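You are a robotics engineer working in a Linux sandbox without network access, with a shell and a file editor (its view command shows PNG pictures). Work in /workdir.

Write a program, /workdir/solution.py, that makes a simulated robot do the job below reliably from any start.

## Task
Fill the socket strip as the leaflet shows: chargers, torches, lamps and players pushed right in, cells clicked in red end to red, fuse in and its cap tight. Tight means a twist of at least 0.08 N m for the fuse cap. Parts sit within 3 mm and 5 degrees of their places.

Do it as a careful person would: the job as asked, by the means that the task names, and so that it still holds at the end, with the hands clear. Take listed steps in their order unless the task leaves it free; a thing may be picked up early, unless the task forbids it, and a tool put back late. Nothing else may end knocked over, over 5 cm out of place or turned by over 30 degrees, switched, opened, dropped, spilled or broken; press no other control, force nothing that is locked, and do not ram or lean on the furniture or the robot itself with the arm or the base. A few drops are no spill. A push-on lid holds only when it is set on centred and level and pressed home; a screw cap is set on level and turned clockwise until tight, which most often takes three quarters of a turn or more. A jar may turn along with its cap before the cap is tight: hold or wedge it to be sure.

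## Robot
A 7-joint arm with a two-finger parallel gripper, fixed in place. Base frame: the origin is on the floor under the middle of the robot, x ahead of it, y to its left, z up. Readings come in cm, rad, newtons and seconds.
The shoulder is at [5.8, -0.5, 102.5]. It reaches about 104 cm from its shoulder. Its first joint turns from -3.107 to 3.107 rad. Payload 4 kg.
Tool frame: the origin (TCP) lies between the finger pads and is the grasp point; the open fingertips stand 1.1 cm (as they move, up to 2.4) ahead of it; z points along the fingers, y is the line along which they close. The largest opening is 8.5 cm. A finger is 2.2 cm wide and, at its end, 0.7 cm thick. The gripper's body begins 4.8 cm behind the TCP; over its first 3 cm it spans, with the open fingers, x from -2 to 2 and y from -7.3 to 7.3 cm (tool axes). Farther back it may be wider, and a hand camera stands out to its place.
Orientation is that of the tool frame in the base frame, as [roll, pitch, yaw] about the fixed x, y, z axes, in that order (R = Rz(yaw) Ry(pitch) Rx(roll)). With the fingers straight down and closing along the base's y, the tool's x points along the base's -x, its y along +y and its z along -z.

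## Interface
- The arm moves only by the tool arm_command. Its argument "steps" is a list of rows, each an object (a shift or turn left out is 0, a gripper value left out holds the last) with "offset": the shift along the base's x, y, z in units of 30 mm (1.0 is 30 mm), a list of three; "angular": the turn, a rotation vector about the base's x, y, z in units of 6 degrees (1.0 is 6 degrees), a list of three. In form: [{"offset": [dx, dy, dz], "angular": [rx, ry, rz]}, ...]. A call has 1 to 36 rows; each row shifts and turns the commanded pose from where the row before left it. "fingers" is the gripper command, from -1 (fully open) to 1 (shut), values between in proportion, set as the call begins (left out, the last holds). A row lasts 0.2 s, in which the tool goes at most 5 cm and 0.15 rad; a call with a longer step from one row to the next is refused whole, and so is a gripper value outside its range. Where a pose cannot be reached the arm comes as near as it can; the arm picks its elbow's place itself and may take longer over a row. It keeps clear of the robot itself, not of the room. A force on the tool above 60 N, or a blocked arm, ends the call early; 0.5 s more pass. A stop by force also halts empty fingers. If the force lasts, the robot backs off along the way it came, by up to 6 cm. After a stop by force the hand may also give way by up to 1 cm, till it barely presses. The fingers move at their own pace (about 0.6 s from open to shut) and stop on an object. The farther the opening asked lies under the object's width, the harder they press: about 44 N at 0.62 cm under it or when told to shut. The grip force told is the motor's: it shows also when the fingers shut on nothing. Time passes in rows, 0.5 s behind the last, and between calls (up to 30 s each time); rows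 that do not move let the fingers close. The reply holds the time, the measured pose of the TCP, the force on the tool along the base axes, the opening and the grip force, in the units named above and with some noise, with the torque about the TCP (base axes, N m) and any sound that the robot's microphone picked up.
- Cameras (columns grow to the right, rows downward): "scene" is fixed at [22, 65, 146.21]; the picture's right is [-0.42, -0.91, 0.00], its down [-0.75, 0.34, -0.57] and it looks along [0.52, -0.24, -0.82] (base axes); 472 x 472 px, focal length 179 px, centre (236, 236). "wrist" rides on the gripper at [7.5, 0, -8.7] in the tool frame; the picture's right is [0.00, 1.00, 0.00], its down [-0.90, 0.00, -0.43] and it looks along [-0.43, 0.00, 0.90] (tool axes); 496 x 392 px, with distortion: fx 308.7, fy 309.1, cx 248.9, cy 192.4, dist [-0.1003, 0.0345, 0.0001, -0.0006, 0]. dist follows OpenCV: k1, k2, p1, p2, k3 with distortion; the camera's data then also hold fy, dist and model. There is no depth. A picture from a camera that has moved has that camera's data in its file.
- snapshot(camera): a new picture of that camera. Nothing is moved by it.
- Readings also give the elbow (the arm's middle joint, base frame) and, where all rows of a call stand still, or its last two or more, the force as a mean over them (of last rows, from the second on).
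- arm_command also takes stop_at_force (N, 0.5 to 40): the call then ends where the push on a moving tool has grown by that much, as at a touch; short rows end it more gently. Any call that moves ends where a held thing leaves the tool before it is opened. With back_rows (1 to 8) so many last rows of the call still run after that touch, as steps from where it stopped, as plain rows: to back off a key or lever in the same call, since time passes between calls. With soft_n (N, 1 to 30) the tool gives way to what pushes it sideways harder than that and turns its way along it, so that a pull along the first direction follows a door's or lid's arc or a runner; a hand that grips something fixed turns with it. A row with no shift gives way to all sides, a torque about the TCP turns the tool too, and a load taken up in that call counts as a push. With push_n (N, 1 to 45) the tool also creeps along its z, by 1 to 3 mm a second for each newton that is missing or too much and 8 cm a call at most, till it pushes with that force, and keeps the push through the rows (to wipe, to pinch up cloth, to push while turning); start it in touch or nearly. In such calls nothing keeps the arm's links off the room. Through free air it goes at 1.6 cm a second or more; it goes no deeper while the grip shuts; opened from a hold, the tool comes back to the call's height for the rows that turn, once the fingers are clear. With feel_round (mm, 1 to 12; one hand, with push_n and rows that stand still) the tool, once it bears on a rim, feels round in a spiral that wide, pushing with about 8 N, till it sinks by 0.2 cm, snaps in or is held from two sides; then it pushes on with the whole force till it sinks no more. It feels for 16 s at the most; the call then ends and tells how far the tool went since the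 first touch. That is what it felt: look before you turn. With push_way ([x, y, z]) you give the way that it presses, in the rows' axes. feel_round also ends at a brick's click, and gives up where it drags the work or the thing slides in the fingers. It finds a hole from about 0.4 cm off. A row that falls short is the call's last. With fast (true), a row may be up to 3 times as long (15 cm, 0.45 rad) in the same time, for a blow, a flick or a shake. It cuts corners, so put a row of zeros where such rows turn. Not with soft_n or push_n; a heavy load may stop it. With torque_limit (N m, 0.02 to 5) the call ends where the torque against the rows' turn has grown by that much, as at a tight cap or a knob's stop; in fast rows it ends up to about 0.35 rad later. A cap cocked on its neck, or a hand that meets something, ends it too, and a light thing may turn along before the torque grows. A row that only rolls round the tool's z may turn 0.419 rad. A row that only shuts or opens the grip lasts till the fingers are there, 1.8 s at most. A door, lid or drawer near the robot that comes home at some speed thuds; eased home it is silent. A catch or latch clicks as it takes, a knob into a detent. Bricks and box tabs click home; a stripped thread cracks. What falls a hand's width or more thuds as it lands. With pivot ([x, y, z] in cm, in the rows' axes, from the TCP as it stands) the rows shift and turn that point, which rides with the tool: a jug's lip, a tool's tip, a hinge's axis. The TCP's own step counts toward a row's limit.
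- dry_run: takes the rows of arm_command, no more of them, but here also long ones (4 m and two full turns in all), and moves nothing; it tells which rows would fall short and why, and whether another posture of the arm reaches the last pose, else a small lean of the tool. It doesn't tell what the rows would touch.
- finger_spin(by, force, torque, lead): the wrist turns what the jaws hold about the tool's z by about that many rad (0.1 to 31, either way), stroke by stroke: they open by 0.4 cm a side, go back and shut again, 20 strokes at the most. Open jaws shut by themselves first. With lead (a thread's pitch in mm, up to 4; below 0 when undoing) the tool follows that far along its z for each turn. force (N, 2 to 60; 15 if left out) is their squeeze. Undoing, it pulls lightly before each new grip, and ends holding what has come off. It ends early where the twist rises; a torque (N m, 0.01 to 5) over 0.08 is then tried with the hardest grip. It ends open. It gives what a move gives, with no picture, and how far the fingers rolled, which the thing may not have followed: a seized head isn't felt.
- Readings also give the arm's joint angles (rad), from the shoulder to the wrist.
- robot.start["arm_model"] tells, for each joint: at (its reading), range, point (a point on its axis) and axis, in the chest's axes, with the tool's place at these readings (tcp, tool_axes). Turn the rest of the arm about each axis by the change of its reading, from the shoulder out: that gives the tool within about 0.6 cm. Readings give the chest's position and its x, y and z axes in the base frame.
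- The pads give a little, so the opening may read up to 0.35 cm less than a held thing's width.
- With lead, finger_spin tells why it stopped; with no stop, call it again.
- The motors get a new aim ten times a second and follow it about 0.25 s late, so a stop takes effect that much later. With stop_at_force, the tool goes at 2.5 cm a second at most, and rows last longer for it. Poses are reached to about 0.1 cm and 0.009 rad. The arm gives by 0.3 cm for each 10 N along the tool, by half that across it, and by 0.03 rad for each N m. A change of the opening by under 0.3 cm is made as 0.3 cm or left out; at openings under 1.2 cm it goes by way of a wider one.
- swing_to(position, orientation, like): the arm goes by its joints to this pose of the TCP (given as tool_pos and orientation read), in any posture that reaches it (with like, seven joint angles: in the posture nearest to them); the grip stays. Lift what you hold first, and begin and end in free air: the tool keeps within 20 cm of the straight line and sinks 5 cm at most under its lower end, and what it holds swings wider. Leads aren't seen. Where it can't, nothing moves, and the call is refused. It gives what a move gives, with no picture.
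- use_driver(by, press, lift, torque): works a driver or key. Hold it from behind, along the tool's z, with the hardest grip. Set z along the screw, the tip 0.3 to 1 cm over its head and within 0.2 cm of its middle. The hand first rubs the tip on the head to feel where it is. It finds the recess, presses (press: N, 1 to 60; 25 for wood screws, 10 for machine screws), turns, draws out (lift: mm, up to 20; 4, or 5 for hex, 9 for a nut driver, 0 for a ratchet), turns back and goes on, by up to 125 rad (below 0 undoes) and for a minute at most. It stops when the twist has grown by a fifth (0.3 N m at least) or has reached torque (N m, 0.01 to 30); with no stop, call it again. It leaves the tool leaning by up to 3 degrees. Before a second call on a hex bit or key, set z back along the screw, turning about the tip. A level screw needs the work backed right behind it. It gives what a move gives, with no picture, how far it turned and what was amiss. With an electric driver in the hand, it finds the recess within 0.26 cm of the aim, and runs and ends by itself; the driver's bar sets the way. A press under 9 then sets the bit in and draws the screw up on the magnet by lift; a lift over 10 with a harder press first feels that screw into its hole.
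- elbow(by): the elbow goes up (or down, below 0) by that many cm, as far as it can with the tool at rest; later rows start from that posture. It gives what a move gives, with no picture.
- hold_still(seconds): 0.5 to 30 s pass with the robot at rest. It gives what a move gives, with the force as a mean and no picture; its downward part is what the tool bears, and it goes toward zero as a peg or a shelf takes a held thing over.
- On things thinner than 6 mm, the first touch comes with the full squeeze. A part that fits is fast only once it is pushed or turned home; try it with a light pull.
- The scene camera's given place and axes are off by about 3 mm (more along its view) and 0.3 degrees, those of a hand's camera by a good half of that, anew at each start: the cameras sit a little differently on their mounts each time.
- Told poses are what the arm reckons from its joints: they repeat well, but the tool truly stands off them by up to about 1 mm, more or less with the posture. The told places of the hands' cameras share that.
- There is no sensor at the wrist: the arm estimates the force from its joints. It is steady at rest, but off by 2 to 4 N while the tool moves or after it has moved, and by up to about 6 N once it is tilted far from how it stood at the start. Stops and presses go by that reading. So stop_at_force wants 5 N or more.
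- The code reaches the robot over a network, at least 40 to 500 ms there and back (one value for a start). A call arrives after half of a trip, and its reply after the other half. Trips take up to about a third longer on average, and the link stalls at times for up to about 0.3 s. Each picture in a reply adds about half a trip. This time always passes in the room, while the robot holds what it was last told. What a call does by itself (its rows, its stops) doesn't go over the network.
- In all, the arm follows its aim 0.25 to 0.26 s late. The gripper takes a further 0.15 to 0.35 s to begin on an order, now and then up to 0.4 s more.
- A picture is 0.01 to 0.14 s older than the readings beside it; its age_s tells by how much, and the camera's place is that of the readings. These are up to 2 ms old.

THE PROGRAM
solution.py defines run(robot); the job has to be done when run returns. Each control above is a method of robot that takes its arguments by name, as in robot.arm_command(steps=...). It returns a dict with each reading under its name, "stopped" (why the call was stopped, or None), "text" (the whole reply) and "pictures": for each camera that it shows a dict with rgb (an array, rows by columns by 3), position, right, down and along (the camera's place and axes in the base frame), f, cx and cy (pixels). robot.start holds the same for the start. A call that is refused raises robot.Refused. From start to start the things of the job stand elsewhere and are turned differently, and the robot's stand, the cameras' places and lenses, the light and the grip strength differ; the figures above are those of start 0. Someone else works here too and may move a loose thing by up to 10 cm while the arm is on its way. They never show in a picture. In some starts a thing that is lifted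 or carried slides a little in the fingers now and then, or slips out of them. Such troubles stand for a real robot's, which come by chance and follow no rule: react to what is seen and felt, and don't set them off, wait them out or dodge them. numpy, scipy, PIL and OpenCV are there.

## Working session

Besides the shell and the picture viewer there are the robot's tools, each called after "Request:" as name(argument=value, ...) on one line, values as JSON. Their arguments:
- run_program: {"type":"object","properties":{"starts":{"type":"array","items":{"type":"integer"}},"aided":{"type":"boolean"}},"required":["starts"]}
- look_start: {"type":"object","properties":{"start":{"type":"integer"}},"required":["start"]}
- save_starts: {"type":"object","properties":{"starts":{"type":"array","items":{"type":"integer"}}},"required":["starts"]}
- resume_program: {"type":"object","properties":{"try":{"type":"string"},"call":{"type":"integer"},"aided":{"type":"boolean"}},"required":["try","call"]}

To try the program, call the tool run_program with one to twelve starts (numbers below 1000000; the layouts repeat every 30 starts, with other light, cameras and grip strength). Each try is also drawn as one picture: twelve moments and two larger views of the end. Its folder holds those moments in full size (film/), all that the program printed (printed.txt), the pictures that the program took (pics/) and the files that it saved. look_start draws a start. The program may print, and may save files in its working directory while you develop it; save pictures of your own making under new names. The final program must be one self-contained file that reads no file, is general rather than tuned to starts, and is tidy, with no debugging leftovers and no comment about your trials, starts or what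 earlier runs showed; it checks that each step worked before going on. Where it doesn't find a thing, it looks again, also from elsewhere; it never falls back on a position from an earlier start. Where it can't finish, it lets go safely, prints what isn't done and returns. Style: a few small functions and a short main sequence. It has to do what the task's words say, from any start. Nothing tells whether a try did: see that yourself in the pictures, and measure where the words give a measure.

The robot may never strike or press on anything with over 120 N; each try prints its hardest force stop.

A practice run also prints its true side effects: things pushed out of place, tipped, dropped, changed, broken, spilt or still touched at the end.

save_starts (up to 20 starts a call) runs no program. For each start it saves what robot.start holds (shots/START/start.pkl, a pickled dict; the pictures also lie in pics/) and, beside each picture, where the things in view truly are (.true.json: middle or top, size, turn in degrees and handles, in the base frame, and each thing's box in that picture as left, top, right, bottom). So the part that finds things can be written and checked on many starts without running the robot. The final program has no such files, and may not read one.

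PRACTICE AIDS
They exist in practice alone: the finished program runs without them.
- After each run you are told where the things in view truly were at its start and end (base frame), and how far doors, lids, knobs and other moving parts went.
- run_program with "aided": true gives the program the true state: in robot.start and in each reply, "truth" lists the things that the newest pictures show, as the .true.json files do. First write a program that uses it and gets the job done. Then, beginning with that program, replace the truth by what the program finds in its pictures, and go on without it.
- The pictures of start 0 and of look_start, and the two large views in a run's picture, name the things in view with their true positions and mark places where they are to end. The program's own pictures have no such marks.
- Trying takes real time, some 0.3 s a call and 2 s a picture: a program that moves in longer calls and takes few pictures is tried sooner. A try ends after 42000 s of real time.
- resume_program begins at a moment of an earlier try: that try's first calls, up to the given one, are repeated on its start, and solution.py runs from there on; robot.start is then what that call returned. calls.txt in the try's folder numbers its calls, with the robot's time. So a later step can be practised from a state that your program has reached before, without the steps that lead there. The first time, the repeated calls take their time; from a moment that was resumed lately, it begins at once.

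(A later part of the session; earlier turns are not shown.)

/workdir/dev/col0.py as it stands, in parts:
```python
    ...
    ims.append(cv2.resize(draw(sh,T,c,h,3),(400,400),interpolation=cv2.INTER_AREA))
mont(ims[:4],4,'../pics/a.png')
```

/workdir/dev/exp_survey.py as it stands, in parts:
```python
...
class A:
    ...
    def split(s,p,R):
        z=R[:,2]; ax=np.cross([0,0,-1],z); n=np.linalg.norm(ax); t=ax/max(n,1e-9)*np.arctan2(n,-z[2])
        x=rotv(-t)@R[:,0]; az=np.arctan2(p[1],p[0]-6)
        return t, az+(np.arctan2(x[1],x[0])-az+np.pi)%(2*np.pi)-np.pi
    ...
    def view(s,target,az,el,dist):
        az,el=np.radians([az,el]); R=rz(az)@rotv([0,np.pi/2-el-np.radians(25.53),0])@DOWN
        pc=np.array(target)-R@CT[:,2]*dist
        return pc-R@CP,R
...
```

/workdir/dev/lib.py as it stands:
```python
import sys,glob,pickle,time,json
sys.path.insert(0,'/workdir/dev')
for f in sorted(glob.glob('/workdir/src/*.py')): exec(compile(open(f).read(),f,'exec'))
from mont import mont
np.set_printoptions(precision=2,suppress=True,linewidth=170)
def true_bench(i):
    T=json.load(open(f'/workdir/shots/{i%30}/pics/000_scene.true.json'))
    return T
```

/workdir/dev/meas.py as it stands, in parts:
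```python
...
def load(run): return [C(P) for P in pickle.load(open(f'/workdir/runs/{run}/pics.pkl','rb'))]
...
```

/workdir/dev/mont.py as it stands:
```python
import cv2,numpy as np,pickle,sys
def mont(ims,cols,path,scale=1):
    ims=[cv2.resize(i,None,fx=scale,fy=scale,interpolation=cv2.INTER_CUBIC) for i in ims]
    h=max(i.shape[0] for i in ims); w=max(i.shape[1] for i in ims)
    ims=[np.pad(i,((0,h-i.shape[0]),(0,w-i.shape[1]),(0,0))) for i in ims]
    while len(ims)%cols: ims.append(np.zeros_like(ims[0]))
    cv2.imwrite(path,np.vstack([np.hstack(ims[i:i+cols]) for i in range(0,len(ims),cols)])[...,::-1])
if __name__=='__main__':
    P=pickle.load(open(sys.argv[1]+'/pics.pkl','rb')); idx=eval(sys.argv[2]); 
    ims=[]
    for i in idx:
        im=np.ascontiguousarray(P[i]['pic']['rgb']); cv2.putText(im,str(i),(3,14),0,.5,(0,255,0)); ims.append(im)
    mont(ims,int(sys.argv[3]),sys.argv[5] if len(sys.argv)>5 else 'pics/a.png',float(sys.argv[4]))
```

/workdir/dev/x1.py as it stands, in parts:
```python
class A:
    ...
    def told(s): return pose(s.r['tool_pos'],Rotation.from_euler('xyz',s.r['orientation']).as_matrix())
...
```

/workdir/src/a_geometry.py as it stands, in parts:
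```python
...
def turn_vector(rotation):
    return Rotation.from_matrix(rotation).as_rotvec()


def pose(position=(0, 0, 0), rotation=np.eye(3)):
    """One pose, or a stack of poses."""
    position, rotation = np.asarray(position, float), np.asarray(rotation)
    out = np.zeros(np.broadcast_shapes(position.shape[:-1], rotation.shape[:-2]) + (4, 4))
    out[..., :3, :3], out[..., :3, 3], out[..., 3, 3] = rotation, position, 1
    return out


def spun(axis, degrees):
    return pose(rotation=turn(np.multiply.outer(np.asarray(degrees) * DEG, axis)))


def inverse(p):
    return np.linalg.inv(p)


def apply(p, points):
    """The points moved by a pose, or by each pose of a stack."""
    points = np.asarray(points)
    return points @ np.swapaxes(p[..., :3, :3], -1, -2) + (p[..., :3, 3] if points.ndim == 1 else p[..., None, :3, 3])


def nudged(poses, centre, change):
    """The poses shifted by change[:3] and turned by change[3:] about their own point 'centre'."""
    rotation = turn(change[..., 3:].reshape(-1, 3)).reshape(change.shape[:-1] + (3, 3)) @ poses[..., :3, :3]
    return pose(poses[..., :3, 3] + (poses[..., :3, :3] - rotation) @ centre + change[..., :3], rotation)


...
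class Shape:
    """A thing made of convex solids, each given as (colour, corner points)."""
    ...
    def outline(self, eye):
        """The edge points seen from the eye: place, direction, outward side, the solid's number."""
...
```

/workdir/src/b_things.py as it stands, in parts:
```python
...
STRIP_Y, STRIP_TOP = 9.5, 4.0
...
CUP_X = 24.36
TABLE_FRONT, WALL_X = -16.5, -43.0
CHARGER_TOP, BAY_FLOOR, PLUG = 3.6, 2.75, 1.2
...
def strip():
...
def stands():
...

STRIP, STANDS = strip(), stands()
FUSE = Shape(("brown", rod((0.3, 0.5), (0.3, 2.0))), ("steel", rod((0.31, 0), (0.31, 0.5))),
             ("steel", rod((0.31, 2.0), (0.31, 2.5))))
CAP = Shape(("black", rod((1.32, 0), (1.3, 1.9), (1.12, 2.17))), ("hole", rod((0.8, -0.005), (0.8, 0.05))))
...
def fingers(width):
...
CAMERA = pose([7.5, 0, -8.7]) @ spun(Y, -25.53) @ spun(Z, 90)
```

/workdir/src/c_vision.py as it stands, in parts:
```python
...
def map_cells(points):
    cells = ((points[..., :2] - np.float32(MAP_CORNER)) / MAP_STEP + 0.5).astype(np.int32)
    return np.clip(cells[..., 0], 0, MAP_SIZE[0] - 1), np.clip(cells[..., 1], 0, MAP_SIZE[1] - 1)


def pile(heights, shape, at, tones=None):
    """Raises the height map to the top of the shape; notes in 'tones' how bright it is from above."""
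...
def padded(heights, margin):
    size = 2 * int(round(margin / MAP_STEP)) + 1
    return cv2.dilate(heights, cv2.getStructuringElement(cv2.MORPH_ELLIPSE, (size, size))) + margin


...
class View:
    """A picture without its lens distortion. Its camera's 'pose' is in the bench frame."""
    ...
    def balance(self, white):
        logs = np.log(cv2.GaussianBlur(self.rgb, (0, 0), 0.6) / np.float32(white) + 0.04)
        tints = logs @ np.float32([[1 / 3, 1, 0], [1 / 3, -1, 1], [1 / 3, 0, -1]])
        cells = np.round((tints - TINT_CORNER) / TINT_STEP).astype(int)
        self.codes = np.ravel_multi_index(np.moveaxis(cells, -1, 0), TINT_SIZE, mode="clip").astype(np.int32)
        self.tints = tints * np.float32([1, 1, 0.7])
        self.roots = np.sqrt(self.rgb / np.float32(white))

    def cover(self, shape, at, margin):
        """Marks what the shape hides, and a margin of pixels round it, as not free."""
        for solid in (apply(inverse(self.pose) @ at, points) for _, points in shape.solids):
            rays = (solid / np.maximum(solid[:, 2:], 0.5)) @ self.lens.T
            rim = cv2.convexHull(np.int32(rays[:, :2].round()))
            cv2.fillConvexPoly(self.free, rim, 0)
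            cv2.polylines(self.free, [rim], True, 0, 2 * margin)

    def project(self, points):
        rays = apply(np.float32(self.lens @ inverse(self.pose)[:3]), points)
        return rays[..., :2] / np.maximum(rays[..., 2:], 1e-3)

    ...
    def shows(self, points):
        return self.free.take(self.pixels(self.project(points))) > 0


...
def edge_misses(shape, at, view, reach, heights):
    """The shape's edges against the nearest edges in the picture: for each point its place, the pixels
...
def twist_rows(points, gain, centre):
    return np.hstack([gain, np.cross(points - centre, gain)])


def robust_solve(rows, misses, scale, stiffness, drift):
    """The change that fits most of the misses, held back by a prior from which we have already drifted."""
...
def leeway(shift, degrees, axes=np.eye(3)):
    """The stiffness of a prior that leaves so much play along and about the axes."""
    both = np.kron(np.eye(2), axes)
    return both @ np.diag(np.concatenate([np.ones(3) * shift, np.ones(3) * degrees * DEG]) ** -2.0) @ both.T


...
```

```bash
cd /workdir && cat > src/c2_bench.py <<'E'


# ---------------------------------------------------------------- finding the bench

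def bench_pattern():
    """Points on and round the strip and the stands, and how bright they are."""
    heights, tones = np.zeros(MAP_SIZE, np.float32), np.full(MAP_SIZE, -1.1, np.float32)
    for shape in (STANDS, STRIP):
        pile(heights, shape, np.eye(4), tones)
    points = np.moveaxis(np.mgrid[-34:35:2.3, -14.6:17:2.0, 0:1], 0, -1).reshape(-1, 3)
    points = points[abs(points[:, 1]) > 2.5]
    points[:, 2] = heights[map_cells(points)]
    return np.float32(points), cv2.GaussianBlur(tones, (0, 0), 8)[map_cells(points)].clip(-1.1)


def bench_likeness(benches, view, blur):
    """How well the brightness in the picture follows the bench's pattern, for each pose of the bench."""
    points, tones = bench_pattern()
    view.pose, scores = view.told, []
    pixel_blur = blur * view.lens[0, 0] / np.linalg.norm(view.told[:3, 3] - benches[:, :3, 3], axis=1).mean()
    light = cv2.GaussianBlur(np.log(view.rgb[..., 2] + 10), (0, 0), pixel_blur)
    for chunk in np.array_split(np.float32(benches), len(benches) // 4000 + 1):
        pixels = view.pixels(view.project(apply(chunk, points)))
        free = np.float32(view.free.take(pixels))
        seen, wanted = ((values - (values * free).sum(1, keepdims=True) / (free.sum(1, keepdims=True) + 1e-6)) * free
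                        for values in (light.take(pixels), tones))
        scores.append((seen * wanted).sum(1) / np.sqrt(((seen ** 2).sum(1) + 2) * ((tones - tones.mean()) ** 2).sum()))
    return np.concatenate(scores)


def likely_bench(view, rng):
    """The pose in the base frame at which the picture looks most like a bench that faces the robot, and how much."""
    around, away, askew = np.mgrid[-180:180:2.5, 35:85:2.0, -48:49:6.0].reshape(3, -1)
    benches = spun(Z, around) @ pose(np.outer(away, Y) + TABLE_HEIGHT * Z) @ spun(Z, askew)
    benches = benches[np.argsort(-bench_likeness(benches, view, 1.2))[:60]]
    for play in (1.0, 0.6, 0.3, 0.15):
        changes = rng.normal(size=(60, 50, 6)) * play * [1, 1, 0, 0, 0, 0.04]
        benches = nudged(benches[:, None], np.zeros(3), changes).reshape(-1, 4, 4)
        scores = bench_likeness(benches, view, 0.7)
        benches = benches[np.argsort(-scores)[:60]]
    return benches[0], scores.max()
E
sed -i 's/^TABLE_FRONT, WALL_X = -16.5, -43.0/TABLE_HEIGHT, TABLE_FRONT, WALL_X = 73.0, -16.5, -43.0/' src/b_things.py
sed -i 's/^def bench_pattern/@lru_cache(maxsize=None)\ndef bench_pattern/' src/c2_bench.py
mv src/c2_bench.py src/cb_bench.py
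cat >> dev/lib.py <<'E'
def bench_of(things):
    ref={'pink':-3.6,'blue':-8.6,'orange':-18.6,'green':-28.6}
    for t in things:
        c=t['name'].split()[0]
        if c in ref and t['tilt']==0: return pose(t['centre'][:2]+[73])@spun(Z,t['yaw'])@pose([-ref[c],8.5,0])
def true_bench(i): return bench_of(json.load(open(f'/workdir/shots/{i%30}/pics/000_scene.true.json'))['things'])
E
cat > dev/t1.py <<'E'
exec(open('/workdir/dev/lib.py').read())
rng=np.random.default_rng(0)
for i in range(30):
    s=pickle.load(open(f'shots/{i}/start.pkl','rb')); t=time.time()
    b,sc=likely_bench(View(s['pictures']['scene']),rng); e=inverse(true_bench(i))@b
    print(i,'%.2f'%sc,e[:2,3],'%.1f'%np.degrees(turn_vector(e[:3,:3]))[2],'%.1fs'%(time.time()-t))
E
python dev/t1.py
```

```text
0 0.60 [1.34 0.83] -0.1 1.3s
1 0.48 [-6.03 23.58] -5.1 1.2s
2 0.53 [ 3.26 -0.06] 0.2 1.4s
3 0.51 [4.97 0.47] 2.5 1.4s
4 0.50 [-10.33  16.96] 6.2 1.3s
5 0.51 [-6.18 21.88] -0.6 1.3s
6 0.63 [2.09 0.28] 0.6 1.3s
7 0.50 [-9.2  21.81] 8.2 1.3s
8 0.53 [-6.89 18.88] 6.3 1.3s
9 0.56 [3.73 0.66] 0.5 1.2s
10 0.45 [-5.4  17.67] -7.2 1.2s
11 0.50 [-5.85 18.66] 2.2 1.4s
12 0.49 [-1.14  8.39] 39.6 1.3s
13 0.50 [-6.38 25.12] -3.5 1.3s
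14 0.52 [ 1.48 -0.67] 0.5 1.3s
15 0.41 [-6.73 18.07] 1.8 1.3s
16 0.55 [2.12 0.67] 0.2 1.4s
17 0.55 [ 3.52 -0.39] 0.7 1.2s
18 0.61 [2.54 0.06] 0.2 1.3s
19 0.44 [-1.12  3.45] 3.1 1.3s
20 0.55 [2.11 0.15] 1.0 1.3s
21 0.57 [ 1.54 -0.7 ] 0.0 1.3s
22 0.54 [ 3.83 -0.41] 0.8 1.3s
23 0.57 [3.24 0.41] -0.1 1.3s
24 0.58 [ 4.02 -0.21] 0.1 1.3s
25 0.52 [-9.37 21.66] 14.4 1.4s
26 0.57 [ 3.46 -0.51] -0.0 1.3s
27 0.50 [-10.88  35.17] 3.5 1.3s
28 0.60 [1.78 0.3 ] 0.5 1.3s
29 0.47 [1.19 0.32] -2.2 1.3s
```

```bash
cd /workdir && cat > dev/t2.py <<'E'
exec(open('/workdir/dev/lib.py').read())
ims=[]
for i in range(30):
    s=pickle.load(open(f'shots/{i}/start.pkl','rb')); v=View(s['pictures']['scene'])
    g=np.moveaxis(np.mgrid[-45:45:.3,30:-22:-.3,4:5],0,-1)[:,:,0].transpose(1,0,2)
    sp=v.project(apply(true_bench(i),g.reshape(-1,3))).reshape(*g.shape[:2],2)
    im=np.uint8(cv2.remap(v.rgb,np.float32(sp),None,cv2.INTER_LINEAR).clip(0,255)); cv2.putText(im,str(i),(3,14),0,.5,(0,255,0)); ims.append(im)
mont(ims,5,'pics/a.png')
E
python dev/t2.py
```

```text
(no output)
```

View /workdir/pics/a.png

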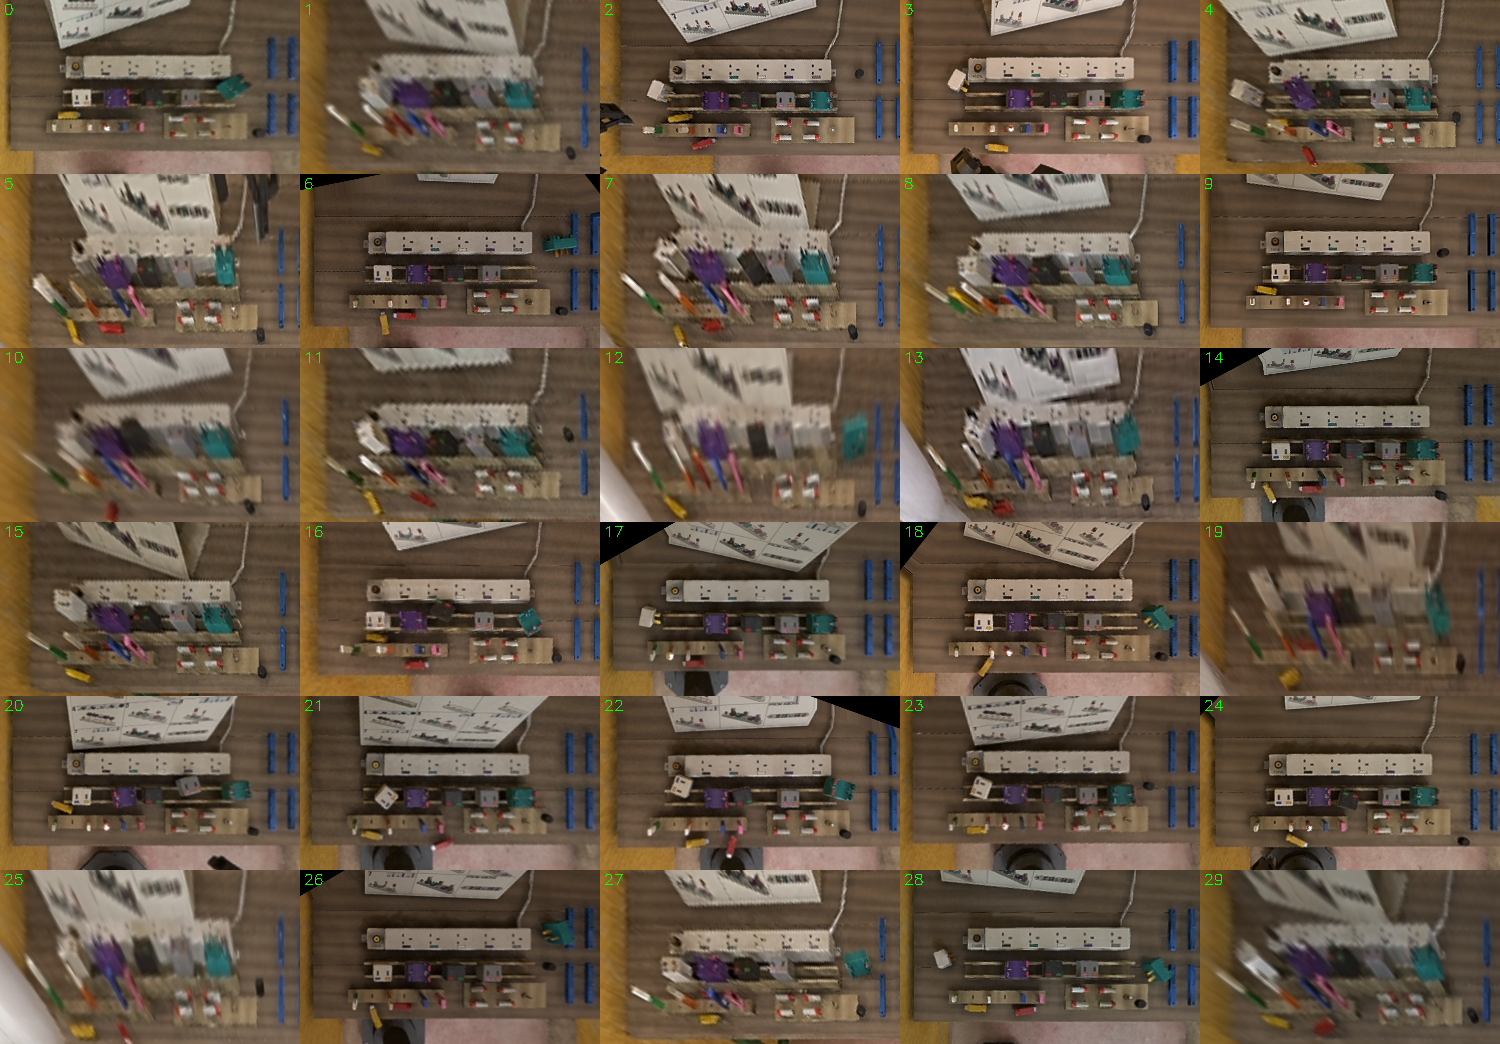

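```bash
cd /workdir && cat > src/cb_bench.py <<'E'


# ---------------------------------------------------------------- finding the bench

@lru_cache(maxsize=None)
def bench_pattern(spacing):
    """Points on and round the strip and the stands, and how bright they are."""
    heights, tones = np.zeros(MAP_SIZE, np.float32), np.full(MAP_SIZE, -1.0, np.float32)
    for shape in (STANDS, STRIP):
        pile(heights, shape, np.eye(4), tones)
    points = np.moveaxis(np.mgrid[-33:35:spacing, -14.6:17:spacing, 0:1], 0, -1).reshape(-1, 3)
    points = points[abs(points[:, 1]) > 2.5]
    points[:, 2] = padded(heights, 0.2)[map_cells(points)] - 0.2
    return np.float32(points), cv2.GaussianBlur(tones, (0, 0), 0.4 * spacing / MAP_STEP)[map_cells(points)]


def bench_likeness(benches, view, spacing):
    """How well the brightness in the picture follows the bench's pattern, for each pose of the bench."""
    points, tones = bench_pattern(spacing)
    blur = 0.4 * spacing * view.lens[0, 0] / (view.pose[2, 3] - TABLE_HEIGHT)
    light, scores = cv2.GaussianBlur(np.sqrt(view.rgb[..., 2]), (0, 0), blur), []
    light -= 0.8 * cv2.GaussianBlur(light, (0, 0), blur * 12 / spacing)
    for chunk in np.array_split(np.float32(benches), len(benches) // 1000 + 1):
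        pixels = view.pixels(view.project(apply(chunk, points)))
        free = np.float32(view.free.take(pixels))
        seen, wanted = ((values - (values * free).sum(1, keepdims=True) / (free.sum(1, keepdims=True) + 1e-6)) * free
                        for values in (light.take(pixels), tones))
        scores.append((seen * wanted).mean(1) / np.sqrt((seen ** 2).mean(1) + 0.1) / tones.std())
    return np.concatenate(scores)


def likely_bench(view, rng):
    """Where the view, posed in the base frame, looks most like a bench that faces the robot, and how much."""
    around, away, askew = np.mgrid[-180:180:2.5, 35:85:2.0, -48:49:6.0].reshape(3, -1)
    benches = spun(Z, around) @ pose(np.outer(away, Y) + TABLE_HEIGHT * Z) @ spun(Z, askew)
    scores = bench_likeness(benches, view, 2.0)
    for play, spacing in ((1.2, 2.0), (0.8, 1.0), (0.4, 1.0), (0.2, 0.5), (0.1, 0.5)):
        changes = rng.normal(size=(20, 40, 6)) * play * [1, 1, 0, 0, 0, 0.03]
        benches = nudged(benches[np.argsort(-scores)[:20], None], np.zeros(3), changes).reshape(-1, 4, 4)
        scores = bench_likeness(benches, view, spacing)
    return benches[scores.argmax()], scores.max()
E
cat > dev/t1.py <<'E'
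exec(open('/workdir/dev/lib.py').read())
rng=np.random.default_rng(0)
for i in range(10):
  P=pickle.load(open(f'runs/007_start{i}/pics.pkl','rb'))
  for k in (0,2,4):
    v=View(P[k]['pic']); v.cover(fingers(8.5),v.told@inverse(CAMERA),6); t=time.time()
    b,sc=likely_bench(v,rng); e=inverse(true_bench(i))@b
    print(i,k,'%.2f'%sc,e[:2,3],'%.1f'%np.degrees(turn_vector(e[:3,:3]))[2],'%.1fs'%(time.time()-t),end=' | ')
  print()
for i in range(30):
    s=pickle.load(open(f'shots/{i}/start.pkl','rb')); t=time.time()
    b,sc=likely_bench(View(s['pictures']['scene']),rng); e=inverse(true_bench(i))@b
    tb=true_bench(i)
    print(i,'%.2f'%sc,e[:2,3],'%.1f'%np.degrees(turn_vector(e[:3,:3]))[2],'az true %.0f found %.0f tool %.0f'%tuple(np.degrees(np.arctan2(p[1],p[0])) for p in (tb[:3,3],b[:3,3],s['tool_pos'])),s['tool_pos'],s['orientation'])
E
python dev/t1.py
```

```text
0 0 0.52 [-0.05 -0.24] -0.3 2.0s | 0 2 0.37 [-0.18 -0.59] -0.7 1.8s | 0 4 0.40 [0.2  0.02] -0.6 1.9s | 
1 0 0.54 [-0.29 -0.16] 0.0 1.8s | 1 2 0.39 [-0.25 -0.25] 0.0 1.9s | 1 4 0.38 [-0.28 -0.24] -0.1 1.8s | 
2 0 0.53 [-0.01 -0.26] -0.0 2.0s | 2 2 0.37 [-0.32 -0.13] 0.2 2.0s | 2 4 0.39 [-0.21 -0.06] -0.4 1.9s | 
3 0 0.52 [0.19 0.4 ] 0.1 1.8s | 3 2 0.37 [-7.64  0.45] 2.1 1.8s | 3 4 0.37 [-0.05  0.29] -0.1 1.9s | 
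4 0 0.52 [-0.14  0.23] -0.1 1.9s | 4 2 0.36 [-0.12  0.27] 0.0 1.8s | 4 4 0.39 [-0.11  0.22] -0.0 2.0s | 
5 0 0.53 [0.14 0.03] -0.1 1.9s | 5 2 0.36 [-7.78  0.13] 1.2 2.1s | 5 4 0.36 [-0.2   0.14] -0.6 2.0s | 
6 0 0.55 [-0.09  0.34] -0.1 1.9s | 6 2 0.39 [-0.21  0.27] 0.1 2.0s | 6 4 0.40 [-0.15  0.37] -0.5 1.9s | 
7 0 0.52 [0.28 0.3 ] 0.1 1.9s | 7 2 0.36 [0.09 0.35] 0.2 1.9s | 7 4 0.37 [0.01 0.27] 0.1 1.8s | 
8 0 0.52 [0.11 0.03] -0.0 2.0s | 8 2 0.37 [-0.07 -0.01] 0.2 1.9s | 8 4 0.38 [-0.18  0.13] -0.1 1.8s | 
9 0 0.53 [-0.12 -0.1 ] -0.1 1.9s | 9 2 0.36 [-11.11  -0.14] 0.1 1.9s | 9 4 0.39 [-0.08 -0.06] -0.0 1.9s | 
0 0.65 [0.13 0.81] 0.4 az true 47 found 47 tool 18 [40.33, 12.78, 100.58] [3.141, 0.002, -3.142]
1 0.34 [-7.9  23.68] -3.8 az true 34 found 42 tool 81 [5.92, 37.14, 106.82] [-3.141, 0.0, -3.14]
2 0.58 [ 0.4  -0.31] -0.0 az true -47 found -47 tool -23 [49.85, -21.59, 100.44] [3.141, 0.0, -3.141]
3 0.53 [6.11 0.35] 0.4 az true 38 found 33 tool 64 [19.89, 41.54, 104.66] [3.14, 0.0, -3.14]
4 0.32 [-11.54  17.79] 5.6 az true -12 found -0 tool 32 [31.81, 20.12, 107.15] [3.142, 0.0, 3.141]
5 0.35 [-6.34 21.92] -0.8 az true 33 found 41 tool -10 [53.69, -9.29, 101.82] [-3.142, -0.002, -3.14]
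6 0.62 [0.78 0.22] 0.2 az true 35 found 34 tool 79 [7.37, 36.91, 105.44] [3.14, 0.0, -3.142]
7 0.31 [-8.88 21.59] 9.1 az true 32 found 42 tool 36 [43.7, 32.29, 106.3] [-3.142, 0.0, 3.141]
8 0.35 [-7.47 19.02] 6.9 az true 33 found 42 tool 61 [22.44, 40.06, 98.92] [3.141, 0.003, -3.138]
9 0.58 [0.13 0.44] 0.1 az true 43 found 43 tool 78 [9.46, 42.75, 109.16] [-3.141, 0.0, 3.141]
10 0.29 [-5.97 17.  ] -8.8 az true 39 found 44 tool 64 [20.18, 41.32, 98.73] [3.14, 0.002, -3.14]
11 0.34 [-6.02 19.42] 0.7 az true 43 found 48 tool 89 [0.95, 37.64, 105.79] [-3.141, 0.0, -3.14]
12 0.36 [-1.72  7.51] 41.1 az true 35 found 37 tool 49 [29.91, 34.89, 104.48] [-3.141, 0.0, -3.141]
13 0.33 [-5.49 25.61] -2.5 az true 32 found 40 tool -7 [51.95, -6.57, 103.45] [3.142, 0.0, -3.141]
14 0.55 [ 4.46 -0.17] 0.2 az true 38 found 34 tool 2 [54.32, 2.34, 99.27] [-3.141, 0.002, -3.141]
15 0.28 [-18.26  26.32] -21.2 az true 32 found 50 tool 45 [32.52, 32.46, 106.65] [3.142, 0.0, -3.141]
16 0.60 [0.07 0.6 ] 0.2 az true -47 found -47 tool -2 [42.29, -1.68, 109.28] [3.14, 0.0, 3.14]
17 0.58 [-0.   -0.15] -0.0 az true 32 found 32 tool 6 [45.71, 4.69, 103.8] [3.142, 0.0, 3.142]
18 0.63 [0.93 0.28] 0.3 az true 48 found 47 tool 11 [48.21, 9.74, 104.15] [-3.14, 0.003, 3.138]
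19 0.29 [-1.09  8.94] -20.0 az true 35 found 37 tool 14 [48.27, 12.29, 104.05] [3.142, 0.0, -3.141]
20 0.58 [0.36 0.21] 0.4 az true 43 found 43 tool 35 [44.49, 31.23, 103.93] [3.141, 0.002, -3.14]
21 0.55 [ 0.03 -0.32] -0.0 az true 38 found 38 tool 75 [9.46, 36.42, 107.72] [-3.142, 0.0, -3.142]
22 0.55 [ 5.12 -0.27] 0.4 az true 43 found 38 tool 74 [12.95, 44.14, 105.54] [3.142, 0.0, -3.142]
23 0.58 [3.88 0.72] -0.1 az true 48 found 44 tool 73 [13.31, 44.05, 106.55] [3.14, 0.0, 3.141]
24 0.65 [1.   0.07] 0.1 az true 33 found 32 tool 54 [26.05, 36.29, 105.83] [3.141, 0.0, -3.14]
25 0.38 [-9.7  20.98] 16.7 az true 38 found 47 tool 39 [33.65, 27.42, 106.81] [-3.142, 0.0, 3.141]
26 0.60 [ 0.55 -0.26] -0.2 az true 38 found 38 tool 63 [21.45, 41.39, 109.18] [-3.14, 0.0, -3.142]
27 0.34 [-28.47  29.01] -36.8 az true 37 found 60 tool 73 [13.16, 44.06, 105.33] [-3.142, 0.0, -3.138]
28 0.65 [0.42 0.27] 0.5 az true 35 found 34 tool 20 [42.55, 15.33, 105.17] [-3.142, 0.0, 3.141]
29 0.39 [1.59 0.24] -1.5 az true 43 found 42 tool 71 [15.25, 45.23, 103.34] [-3.141, 0.0, -3.14]
```

```bash
cd /workdir && python - <<'E'
s=open('src/cb_bench.py').read()
i=s.index('    for play, spacing in')
s=s[:i]+'''    for play, spacing in ((1.3, 1.5), (1.0, 1.0), (0.5, 1.0), (0.2, 0.5), (0.08, 0.5)):
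        changes = nudged(np.eye(4), np.zeros(3), rng.normal(size=(20, 40, 6)) * play * [3, 0.8, 0, 0, 0, 0.025])
        benches = (benches[np.argsort(-scores)[:20], None] @ changes).reshape(-1, 4, 4)
        scores = bench_likeness(benches, view, spacing)
    return benches[scores.argmax()], scores.max()


def strip_white(view):
    points = np.moveaxis(np.mgrid[-18:22:0.5, STRIP_Y - 1.5:STRIP_Y + 2.5:0.5, STRIP_TOP:5], 0, -1).reshape(-1, 3)
    return np.median(view.rgb.reshape(-1, 3)[view.pixels(view.project(points[view.shows(points)]))], axis=0)


def calibrated(views, bench, mount):
    """The bench's pose and the camera's true seat on its mount that bring the strip's edges onto those in the
    views, and the share of the edges that then fit."""
    stiffness, drift = np.zeros((12, 12)), np.zeros(12)
    stiffness[:6, :6], stiffness[6:, 6:] = leeway(1.0, np.array([0.15, 0.15, 2])), leeway(0.2, 0.3)
    for reach in (7, 5, 4, 3, 2, 1.5, 1.5):
        rows, misses = [], []
        for view in views:
            view.pose = inverse(bench) @ view.told @ mount
            points, miss, gain = edge_misses(STRIP, np.eye(4), view, reach, None)
            own = twist_rows(points, gain, view.pose[:3, 3]) @ np.kron(np.eye(2), view.pose[:3, :3])
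            rows.append(np.hstack([twist_rows(points, gain, np.zeros(3)), -own]))
            misses.append(miss)
        change = robust_solve(np.vstack(rows), np.concatenate(misses), 0.4 * reach, stiffness, drift)
        bench, mount = (p @ nudged(np.eye(4), np.zeros(3), c) for p, c in ((bench, change[:6]), (mount, change[6:])))
        drift += change
    for view in views:
        view.pose = inverse(bench) @ view.told @ mount
    return bench, mount, (abs(np.concatenate(misses)) < 0.6).mean()
'''
open('src/cb_bench.py','w').write(s)
E
cat >> dev/lib.py <<'E'
def start_offset(i):
    s=pickle.load(open(f'/workdir/shots/{i}/start.pkl','rb'))
    tool=pose(s['tool_pos'],Rotation.from_euler('xyz',s['orientation']).as_matrix())
    return s['pictures']['wrist']['position']-(tool@CAMERA)[:3,3]
def load7(i):
    P=pickle.load(open(f'/workdir/runs/007_start{i}/pics.pkl','rb')); off=start_offset(i); V=[]
    for p in P:
        v=View(p['pic']); v.pose=v.told=pose(-off)@v.told; v.cover(fingers(8.5),v.told@inverse(CAMERA),6); V.append(v)
    return P,V
def tw(e): return np.concatenate([e[:3,3],np.degrees(turn_vector(e[:3,:3]))])
E
cat > dev/t3.py <<'E'
exec(open('/workdir/dev/lib.py').read())
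rng=np.random.default_rng(0); out={}
for i in range(10):
    P,V=load7(i); t=time.time()
    b,sc=likely_bench(V[0],rng); V[0].pose=inverse(b)@V[0].told; white=strip_white(V[0])
    for v in V: v.balance(white)
    t1=time.time()
    b2,m,fit=calibrated(V[:8],b,np.eye(4))
    print(i,'%.2f %.2f'%(sc,fit),white,tw(inverse(true_bench(i))@b2),tw(m),'%.1f %.1f'%(t1-t,time.time()-t1))
    C=pickle.load(open(f'dev/cams{i}.pkl','rb'))
    for k in (0,5): print('    vs old',tw(inverse(pose(*C[k]))@V[k].pose),end='')
    b3,m3,fit=calibrated([V[k] for k in (1,3,5,7)],b,np.eye(4)); print('\n    4 views',tw(inverse(b2)@b3),tw(inverse(m)@m3),'%.2f'%fit)
    out[i]=(b2,m,white)
pickle.dump(out,open('dev/cal7.pkl','wb'))
E
python dev/t3.py
```

```text
0 0.52 0.75 [167.75 153.3  132.32] [ 0.03  0.06  0.03  0.36 -0.18  0.05] [-0.07  0.11 -0.37  0.13  0.35 -0.36] 2.2 0.4
    vs old [ 0.04 -0.36  0.02 -0.58  0.07  0.04]    vs old [-0.23 -0.18  0.12 -0.4   0.59  0.19]
    4 views [ 0.01 -0.01 -0.11 -0.24  0.06 -0.03] [-0.09 -0.13  0.19 -0.15  0.21  0.11] 0.78
1 0.54 0.84 [170.15 153.43 135.01] [ 0.06  0.06 -0.09  0.28 -0.03  0.01] [ 0.21 -0.25  0.14  0.07  0.06  0.14] 2.0 0.4
    vs old [ 0.05 -0.17 -0.07 -0.32 -0.07 -0.  ]    vs old [-0.08 -0.03 -0.   -0.07  0.23  0.12]
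    4 views [-0.   -0.01  0.01 -0.15 -0.   -0.02] [ 0.    0.    0.01  0.02 -0.01  0.02] 0.86
2 0.53 0.81 [157.42 146.   129.8 ] [-0.    0.01  0.05  0.4   0.05  0.06] [-0.01 -0.01 -0.06  0.08  0.04  0.04] 1.8 0.4
    vs old [-0.04 -0.22 -0.09 -0.42  0.05  0.04]    vs old [-0.14  0.02 -0.    0.03  0.36  0.2 ]
    4 views [-0.   -0.01 -0.04 -0.2   0.04  0.01] [ 0.   -0.06  0.09 -0.07 -0.   -0.01] 0.81
3 0.52 0.72 [184.52 167.15 148.37] [-0.02  0.14  0.01  0.44 -0.03 -0.03] [ 0.09 -0.   -0.11 -0.28 -0.23  0.07] 1.8 0.4
    vs old [ 0.03 -0.32 -0.08 -0.58 -0.05 -0.03]    vs old [-0.16 -0.08  0.03 -0.17  0.39  0.16]
    4 views [ 0.01 -0.01  0.08 -0.19 -0.04  0.01] [-0.02  0.07 -0.02  0.1   0.05 -0.03] 0.71
4 0.52 0.84 [186.28 169.87 147.97] [ 0.03  0.04 -0.03  0.23  0.04 -0.03] [-0.05  0.13 -0.11 -0.05  0.3   0.15] 1.8 0.4
    vs old [ 0.01 -0.13 -0.06 -0.22 -0.02  0.  ]    vs old [-0.05  0.02 -0.01  0.05  0.15  0.1 ]
    4 views [-0.01 -0.    0.01 -0.1  -0.03 -0.1 ] [-0.02  0.03  0.01  0.08  0.03  0.08] 0.88
5 0.53 0.84 [158.6  147.01 133.27] [ 0.11 -0.05 -0.01  0.23 -0.07 -0.06] [-0.08  0.08  0.14  0.02  0.08 -0.01] 1.8 0.3
    vs old [ 0.08 -0.12 -0.06 -0.21 -0.13 -0.03]    vs old [-0.06 -0.03 -0.01 -0.05  0.17  0.08]
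    4 views [ 0.   -0.01 -0.01 -0.13 -0.03  0.  ] [-0.02 -0.01  0.03  0.    0.04 -0.01] 0.89
6 0.54 0.79 [181.21 161.9  144.26] [-0.03  0.15  0.13  0.47 -0.    0.08] [ 0.1  -0.08 -0.14 -0.17 -0.1  -0.08] 1.9 0.4
    vs old [ 0.01 -0.32 -0.1  -0.57 -0.01 -0.01]    vs old [-0.15 -0.05  0.01 -0.12  0.42  0.19]
    4 views [ 0.01 -0.02  0.   -0.24 -0.04 -0.02] [-0.02 -0.    0.05  0.02  0.02  0.01] 0.83
7 0.52 0.81 [172.55 164.65 153.87] [-0.02  0.1   0.03  0.49 -0.03  0.05] [ 0.01  0.2  -0.11 -0.2  -0.16  0.01] 1.8 0.4
    vs old [ 0.03 -0.33 -0.12 -0.6  -0.05 -0.02]    vs old [-0.17 -0.07 -0.   -0.14  0.43  0.19]
    4 views [ 0.   -0.02  0.05 -0.28 -0.01  0.03] [-0.    0.01  0.    0.02  0.01 -0.04] 0.80
8 0.52 0.76 [180.42 164.51 138.03] [ 0.03  0.01 -0.16  0.39  0.05  0.1 ] [-0.07  0.06  0.32  0.06  0.14 -0.1 ] 1.8 0.4
    vs old [-0.   -0.26 -0.1  -0.5   0.01  0.01]    vs old [-0.08 -0.03 -0.   -0.06  0.31  0.18]
    4 views [-0.01 -0.01  0.06 -0.2  -0.01 -0.01] [-0.03  0.02 -0.02  0.02  0.09  0.03] 0.79
9 0.52 0.66 [191.26 167.38 144.56] [ 0.08  0.02 -0.04  0.47 -0.06 -0.03] [ 0.25 -0.01 -0.03 -0.1   0.21 -0.08] 1.9 0.4
    vs old [ 0.05 -0.31 -0.1  -0.58 -0.06 -0.02]    vs old [-0.17 -0.08  0.01 -0.18  0.44  0.18]
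    4 views [-0.01 -0.01  0.04 -0.22 -0.   -0.07] [ 0.   -0.    0.   -0.   -0.01  0.04] 0.65
```

```bash
cd /workdir && python - <<'E'
s=open('src/cb_bench.py').read()
s=s.replace("leeway(1.0, np.array([0.15, 0.15, 2]))","leeway(1.0, np.array([0.02, 0.02, 2]))")
s=s.replace("edge_misses(STRIP, np.eye(4), view, reach, None)","edge_misses(STRIP if reach > 3 else STRIP_MARKS, np.eye(4), view, reach, None)")
s=s.replace("for reach in (7, 5, 4, 3, 2, 1.5, 1.5):","for reach in (8, 6, 4, 3, 2, 1.5, 1.5):")
open('src/cb_bench.py','w').write(s)
s=open('src/b_things.py').read()
s=s.replace("STRIP, STANDS = strip(), stands()\n","STRIP, STANDS = strip(), stands()\nSTRIP_MARKS = Shape(*[solid for solid in STRIP.solids if solid[0] != \"white\"])\n")
open('src/b_things.py','w').write(s)
E
cat >> dev/lib.py <<'E'
def draw(view,items,scale=2,centre=None,half=60):
    im=np.uint8(view.rgb.clip(0,255)); x0=y0=0
    if centre is not None:
        c=view.project(np.array(centre,float)); x0,y0=int(c[0])-half,int(c[1])-half
        im=cv2.warpAffine(im,np.float32([[1,0,-x0],[0,1,-y0]]),(2*half,2*half))
    im=cv2.resize(im,None,fx=scale,fy=scale,interpolation=cv2.INTER_CUBIC)
    for shape,at in items:
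        if at is None: continue
        pts=shape.outline(apply(inverse(at),view.pose[:3,3]))[0]
        for p in (view.project(apply(at,pts))-[x0,y0]+.5)*scale-.5:
            if abs(p).max()<5000: cv2.circle(im,(int(p[0]*8),int(p[1]*8)),6,(0,255,0),-1,cv2.LINE_AA,3)
    return im
E
cat >> dev/t3.py <<'E'
mont([draw(V[k],[(STRIP,np.eye(4)),(STANDS,np.eye(4))],1.5) for k in (1,5,6,7)],2,'pics/a.png')
E
python dev/t3.py
```

```text
0 0.52 0.82 [167.75 153.3  132.32] [ 0.02  0.04  0.1   0.   -0.02  0.07] [-0.06  0.14 -0.38  0.22  0.31 -0.37] 2.0 0.3
    vs old [-0.05 -0.11  0.1  -0.13  0.19  0.05]    vs old [-0.08 -0.08  0.11 -0.15  0.23  0.05]
    4 views [ 0.01  0.   -0.13 -0.    0.01 -0.04] [-0.09 -0.14  0.18 -0.19  0.21  0.1 ] 0.84
1 0.54 0.95 [170.15 153.43 135.01] [ 0.06  0.05 -0.04  0.   -0.01  0.01] [ 0.21 -0.24  0.15  0.1   0.07  0.13] 1.9 0.3
    vs old [ 0.03 -0.    0.   -0.   -0.05 -0.  ]    vs old [ 0.02 -0.01  0.   -0.02 -0.03  0.  ]
    4 views [ 0.    0.   -0.02 -0.    0.01 -0.  ] [ 0.   -0.01  0.02 -0.01 -0.01  0.01] 0.95
2 0.53 0.89 [157.42 146.   129.8 ] [ 0.   -0.01  0.11  0.    0.01  0.05] [-0.02  0.01 -0.03  0.15  0.05  0.04] 1.8 0.3
    vs old [-0.02  0.02  0.02  0.05  0.02  0.03]    vs old [-0.01  0.02  0.02  0.06  0.02  0.03]
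    4 views [-0.   -0.   -0.08 -0.    0.    0.01] [ 0.01 -0.07  0.07 -0.1  -0.02 -0.  ] 0.92
3 0.52 0.78 [184.52 167.15 148.37] [-0.02  0.12  0.1   0.    0.   -0.02] [ 0.08  0.03 -0.11 -0.2  -0.22  0.07] 1.8 0.3
    vs old [ 0.01 -0.04  0.04 -0.07 -0.01 -0.02]    vs old [-0.01 -0.04  0.04 -0.06  0.   -0.02]
    4 views [ 0.   -0.    0.07  0.   -0.    0.01] [ 0.    0.08 -0.06  0.12 -0.01 -0.03] 0.82
4 0.52 0.93 [186.28 169.87 147.97] [ 0.03  0.03 -0.01  0.    0.01 -0.04] [-0.06  0.12 -0.08 -0.04  0.32  0.16] 1.7 0.3
    vs old [ 0.02  0.01 -0.    0.02 -0.04  0.  ]    vs old [ 0.03  0.   -0.    0.02 -0.05  0.  ]
    4 views [-0.01  0.   -0.    0.   -0.   -0.09] [-0.02  0.04  0.    0.08  0.02  0.08] 0.96
5 0.53 0.91 [158.6  147.01 133.27] [ 0.11 -0.06  0.02  0.   -0.02 -0.05] [-0.08  0.08  0.16  0.04  0.07 -0.02] 1.9 0.3
    vs old [ 0.05  0.01 -0.    0.03 -0.08 -0.02]    vs old [ 0.03 -0.   -0.    0.01 -0.05 -0.01]
    4 views [ 0.01 -0.   -0.03 -0.    0.    0.01] [-0.02 -0.03  0.04 -0.03  0.04 -0.01] 0.95
6 0.54 0.87 [181.21 161.9  144.26] [-0.04  0.12  0.19  0.    0.    0.07] [ 0.09 -0.07 -0.11 -0.14 -0.08 -0.08] 2.0 0.3
    vs old [ 0.   -0.05  0.02 -0.07  0.   -0.01]    vs old [ 0.   -0.03  0.02 -0.06  0.   -0.01]
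    4 views [ 0.    0.   -0.04  0.   -0.   -0.01] [ 0.   -0.02  0.05 -0.01 -0.01  0.  ] 0.93
7 0.52 0.91 [172.55 164.65 153.87] [-0.03  0.07  0.11  0.   -0.    0.05] [ 0.01  0.21 -0.09 -0.15 -0.16  0.01] 1.9 0.3
    vs old [ 0.02 -0.04  0.01 -0.05 -0.03 -0.02]    vs old [ 0.01 -0.04  0.01 -0.06 -0.02 -0.01]
    4 views [ 0.   -0.    0.02  0.    0.    0.03] [ 0.    0.03 -0.02  0.04 -0.   -0.04] 0.92
8 0.52 0.81 [180.42 164.51 138.03] [ 0.03 -0.02 -0.12 -0.    0.01  0.08] [-0.09  0.06  0.36  0.08  0.16 -0.1 ] 1.8 0.3
    vs old [ 0.01 -0.04  0.   -0.08 -0.01 -0.01]    vs old [ 0.03 -0.03  0.01 -0.07 -0.01 -0.01]
    4 views [-0.01 -0.    0.03  0.   -0.   -0.01] [-0.05  0.01 -0.01 -0.01  0.11  0.03] 0.83
9 0.52 0.73 [191.26 167.38 144.56] [ 0.08 -0.    0.05  0.   -0.   -0.02] [ 0.25  0.02 -0.02  0.    0.2  -0.09] 1.9 0.3
    vs old [ 0.02 -0.01  0.03 -0.01 -0.01 -0.02]    vs old [ 0.01 -0.03  0.03 -0.01 -0.   -0.02]
    4 views [-0.01  0.    0.04  0.    0.   -0.05] [ 0.    0.03 -0.04  0.04 -0.01  0.03] 0.76
```

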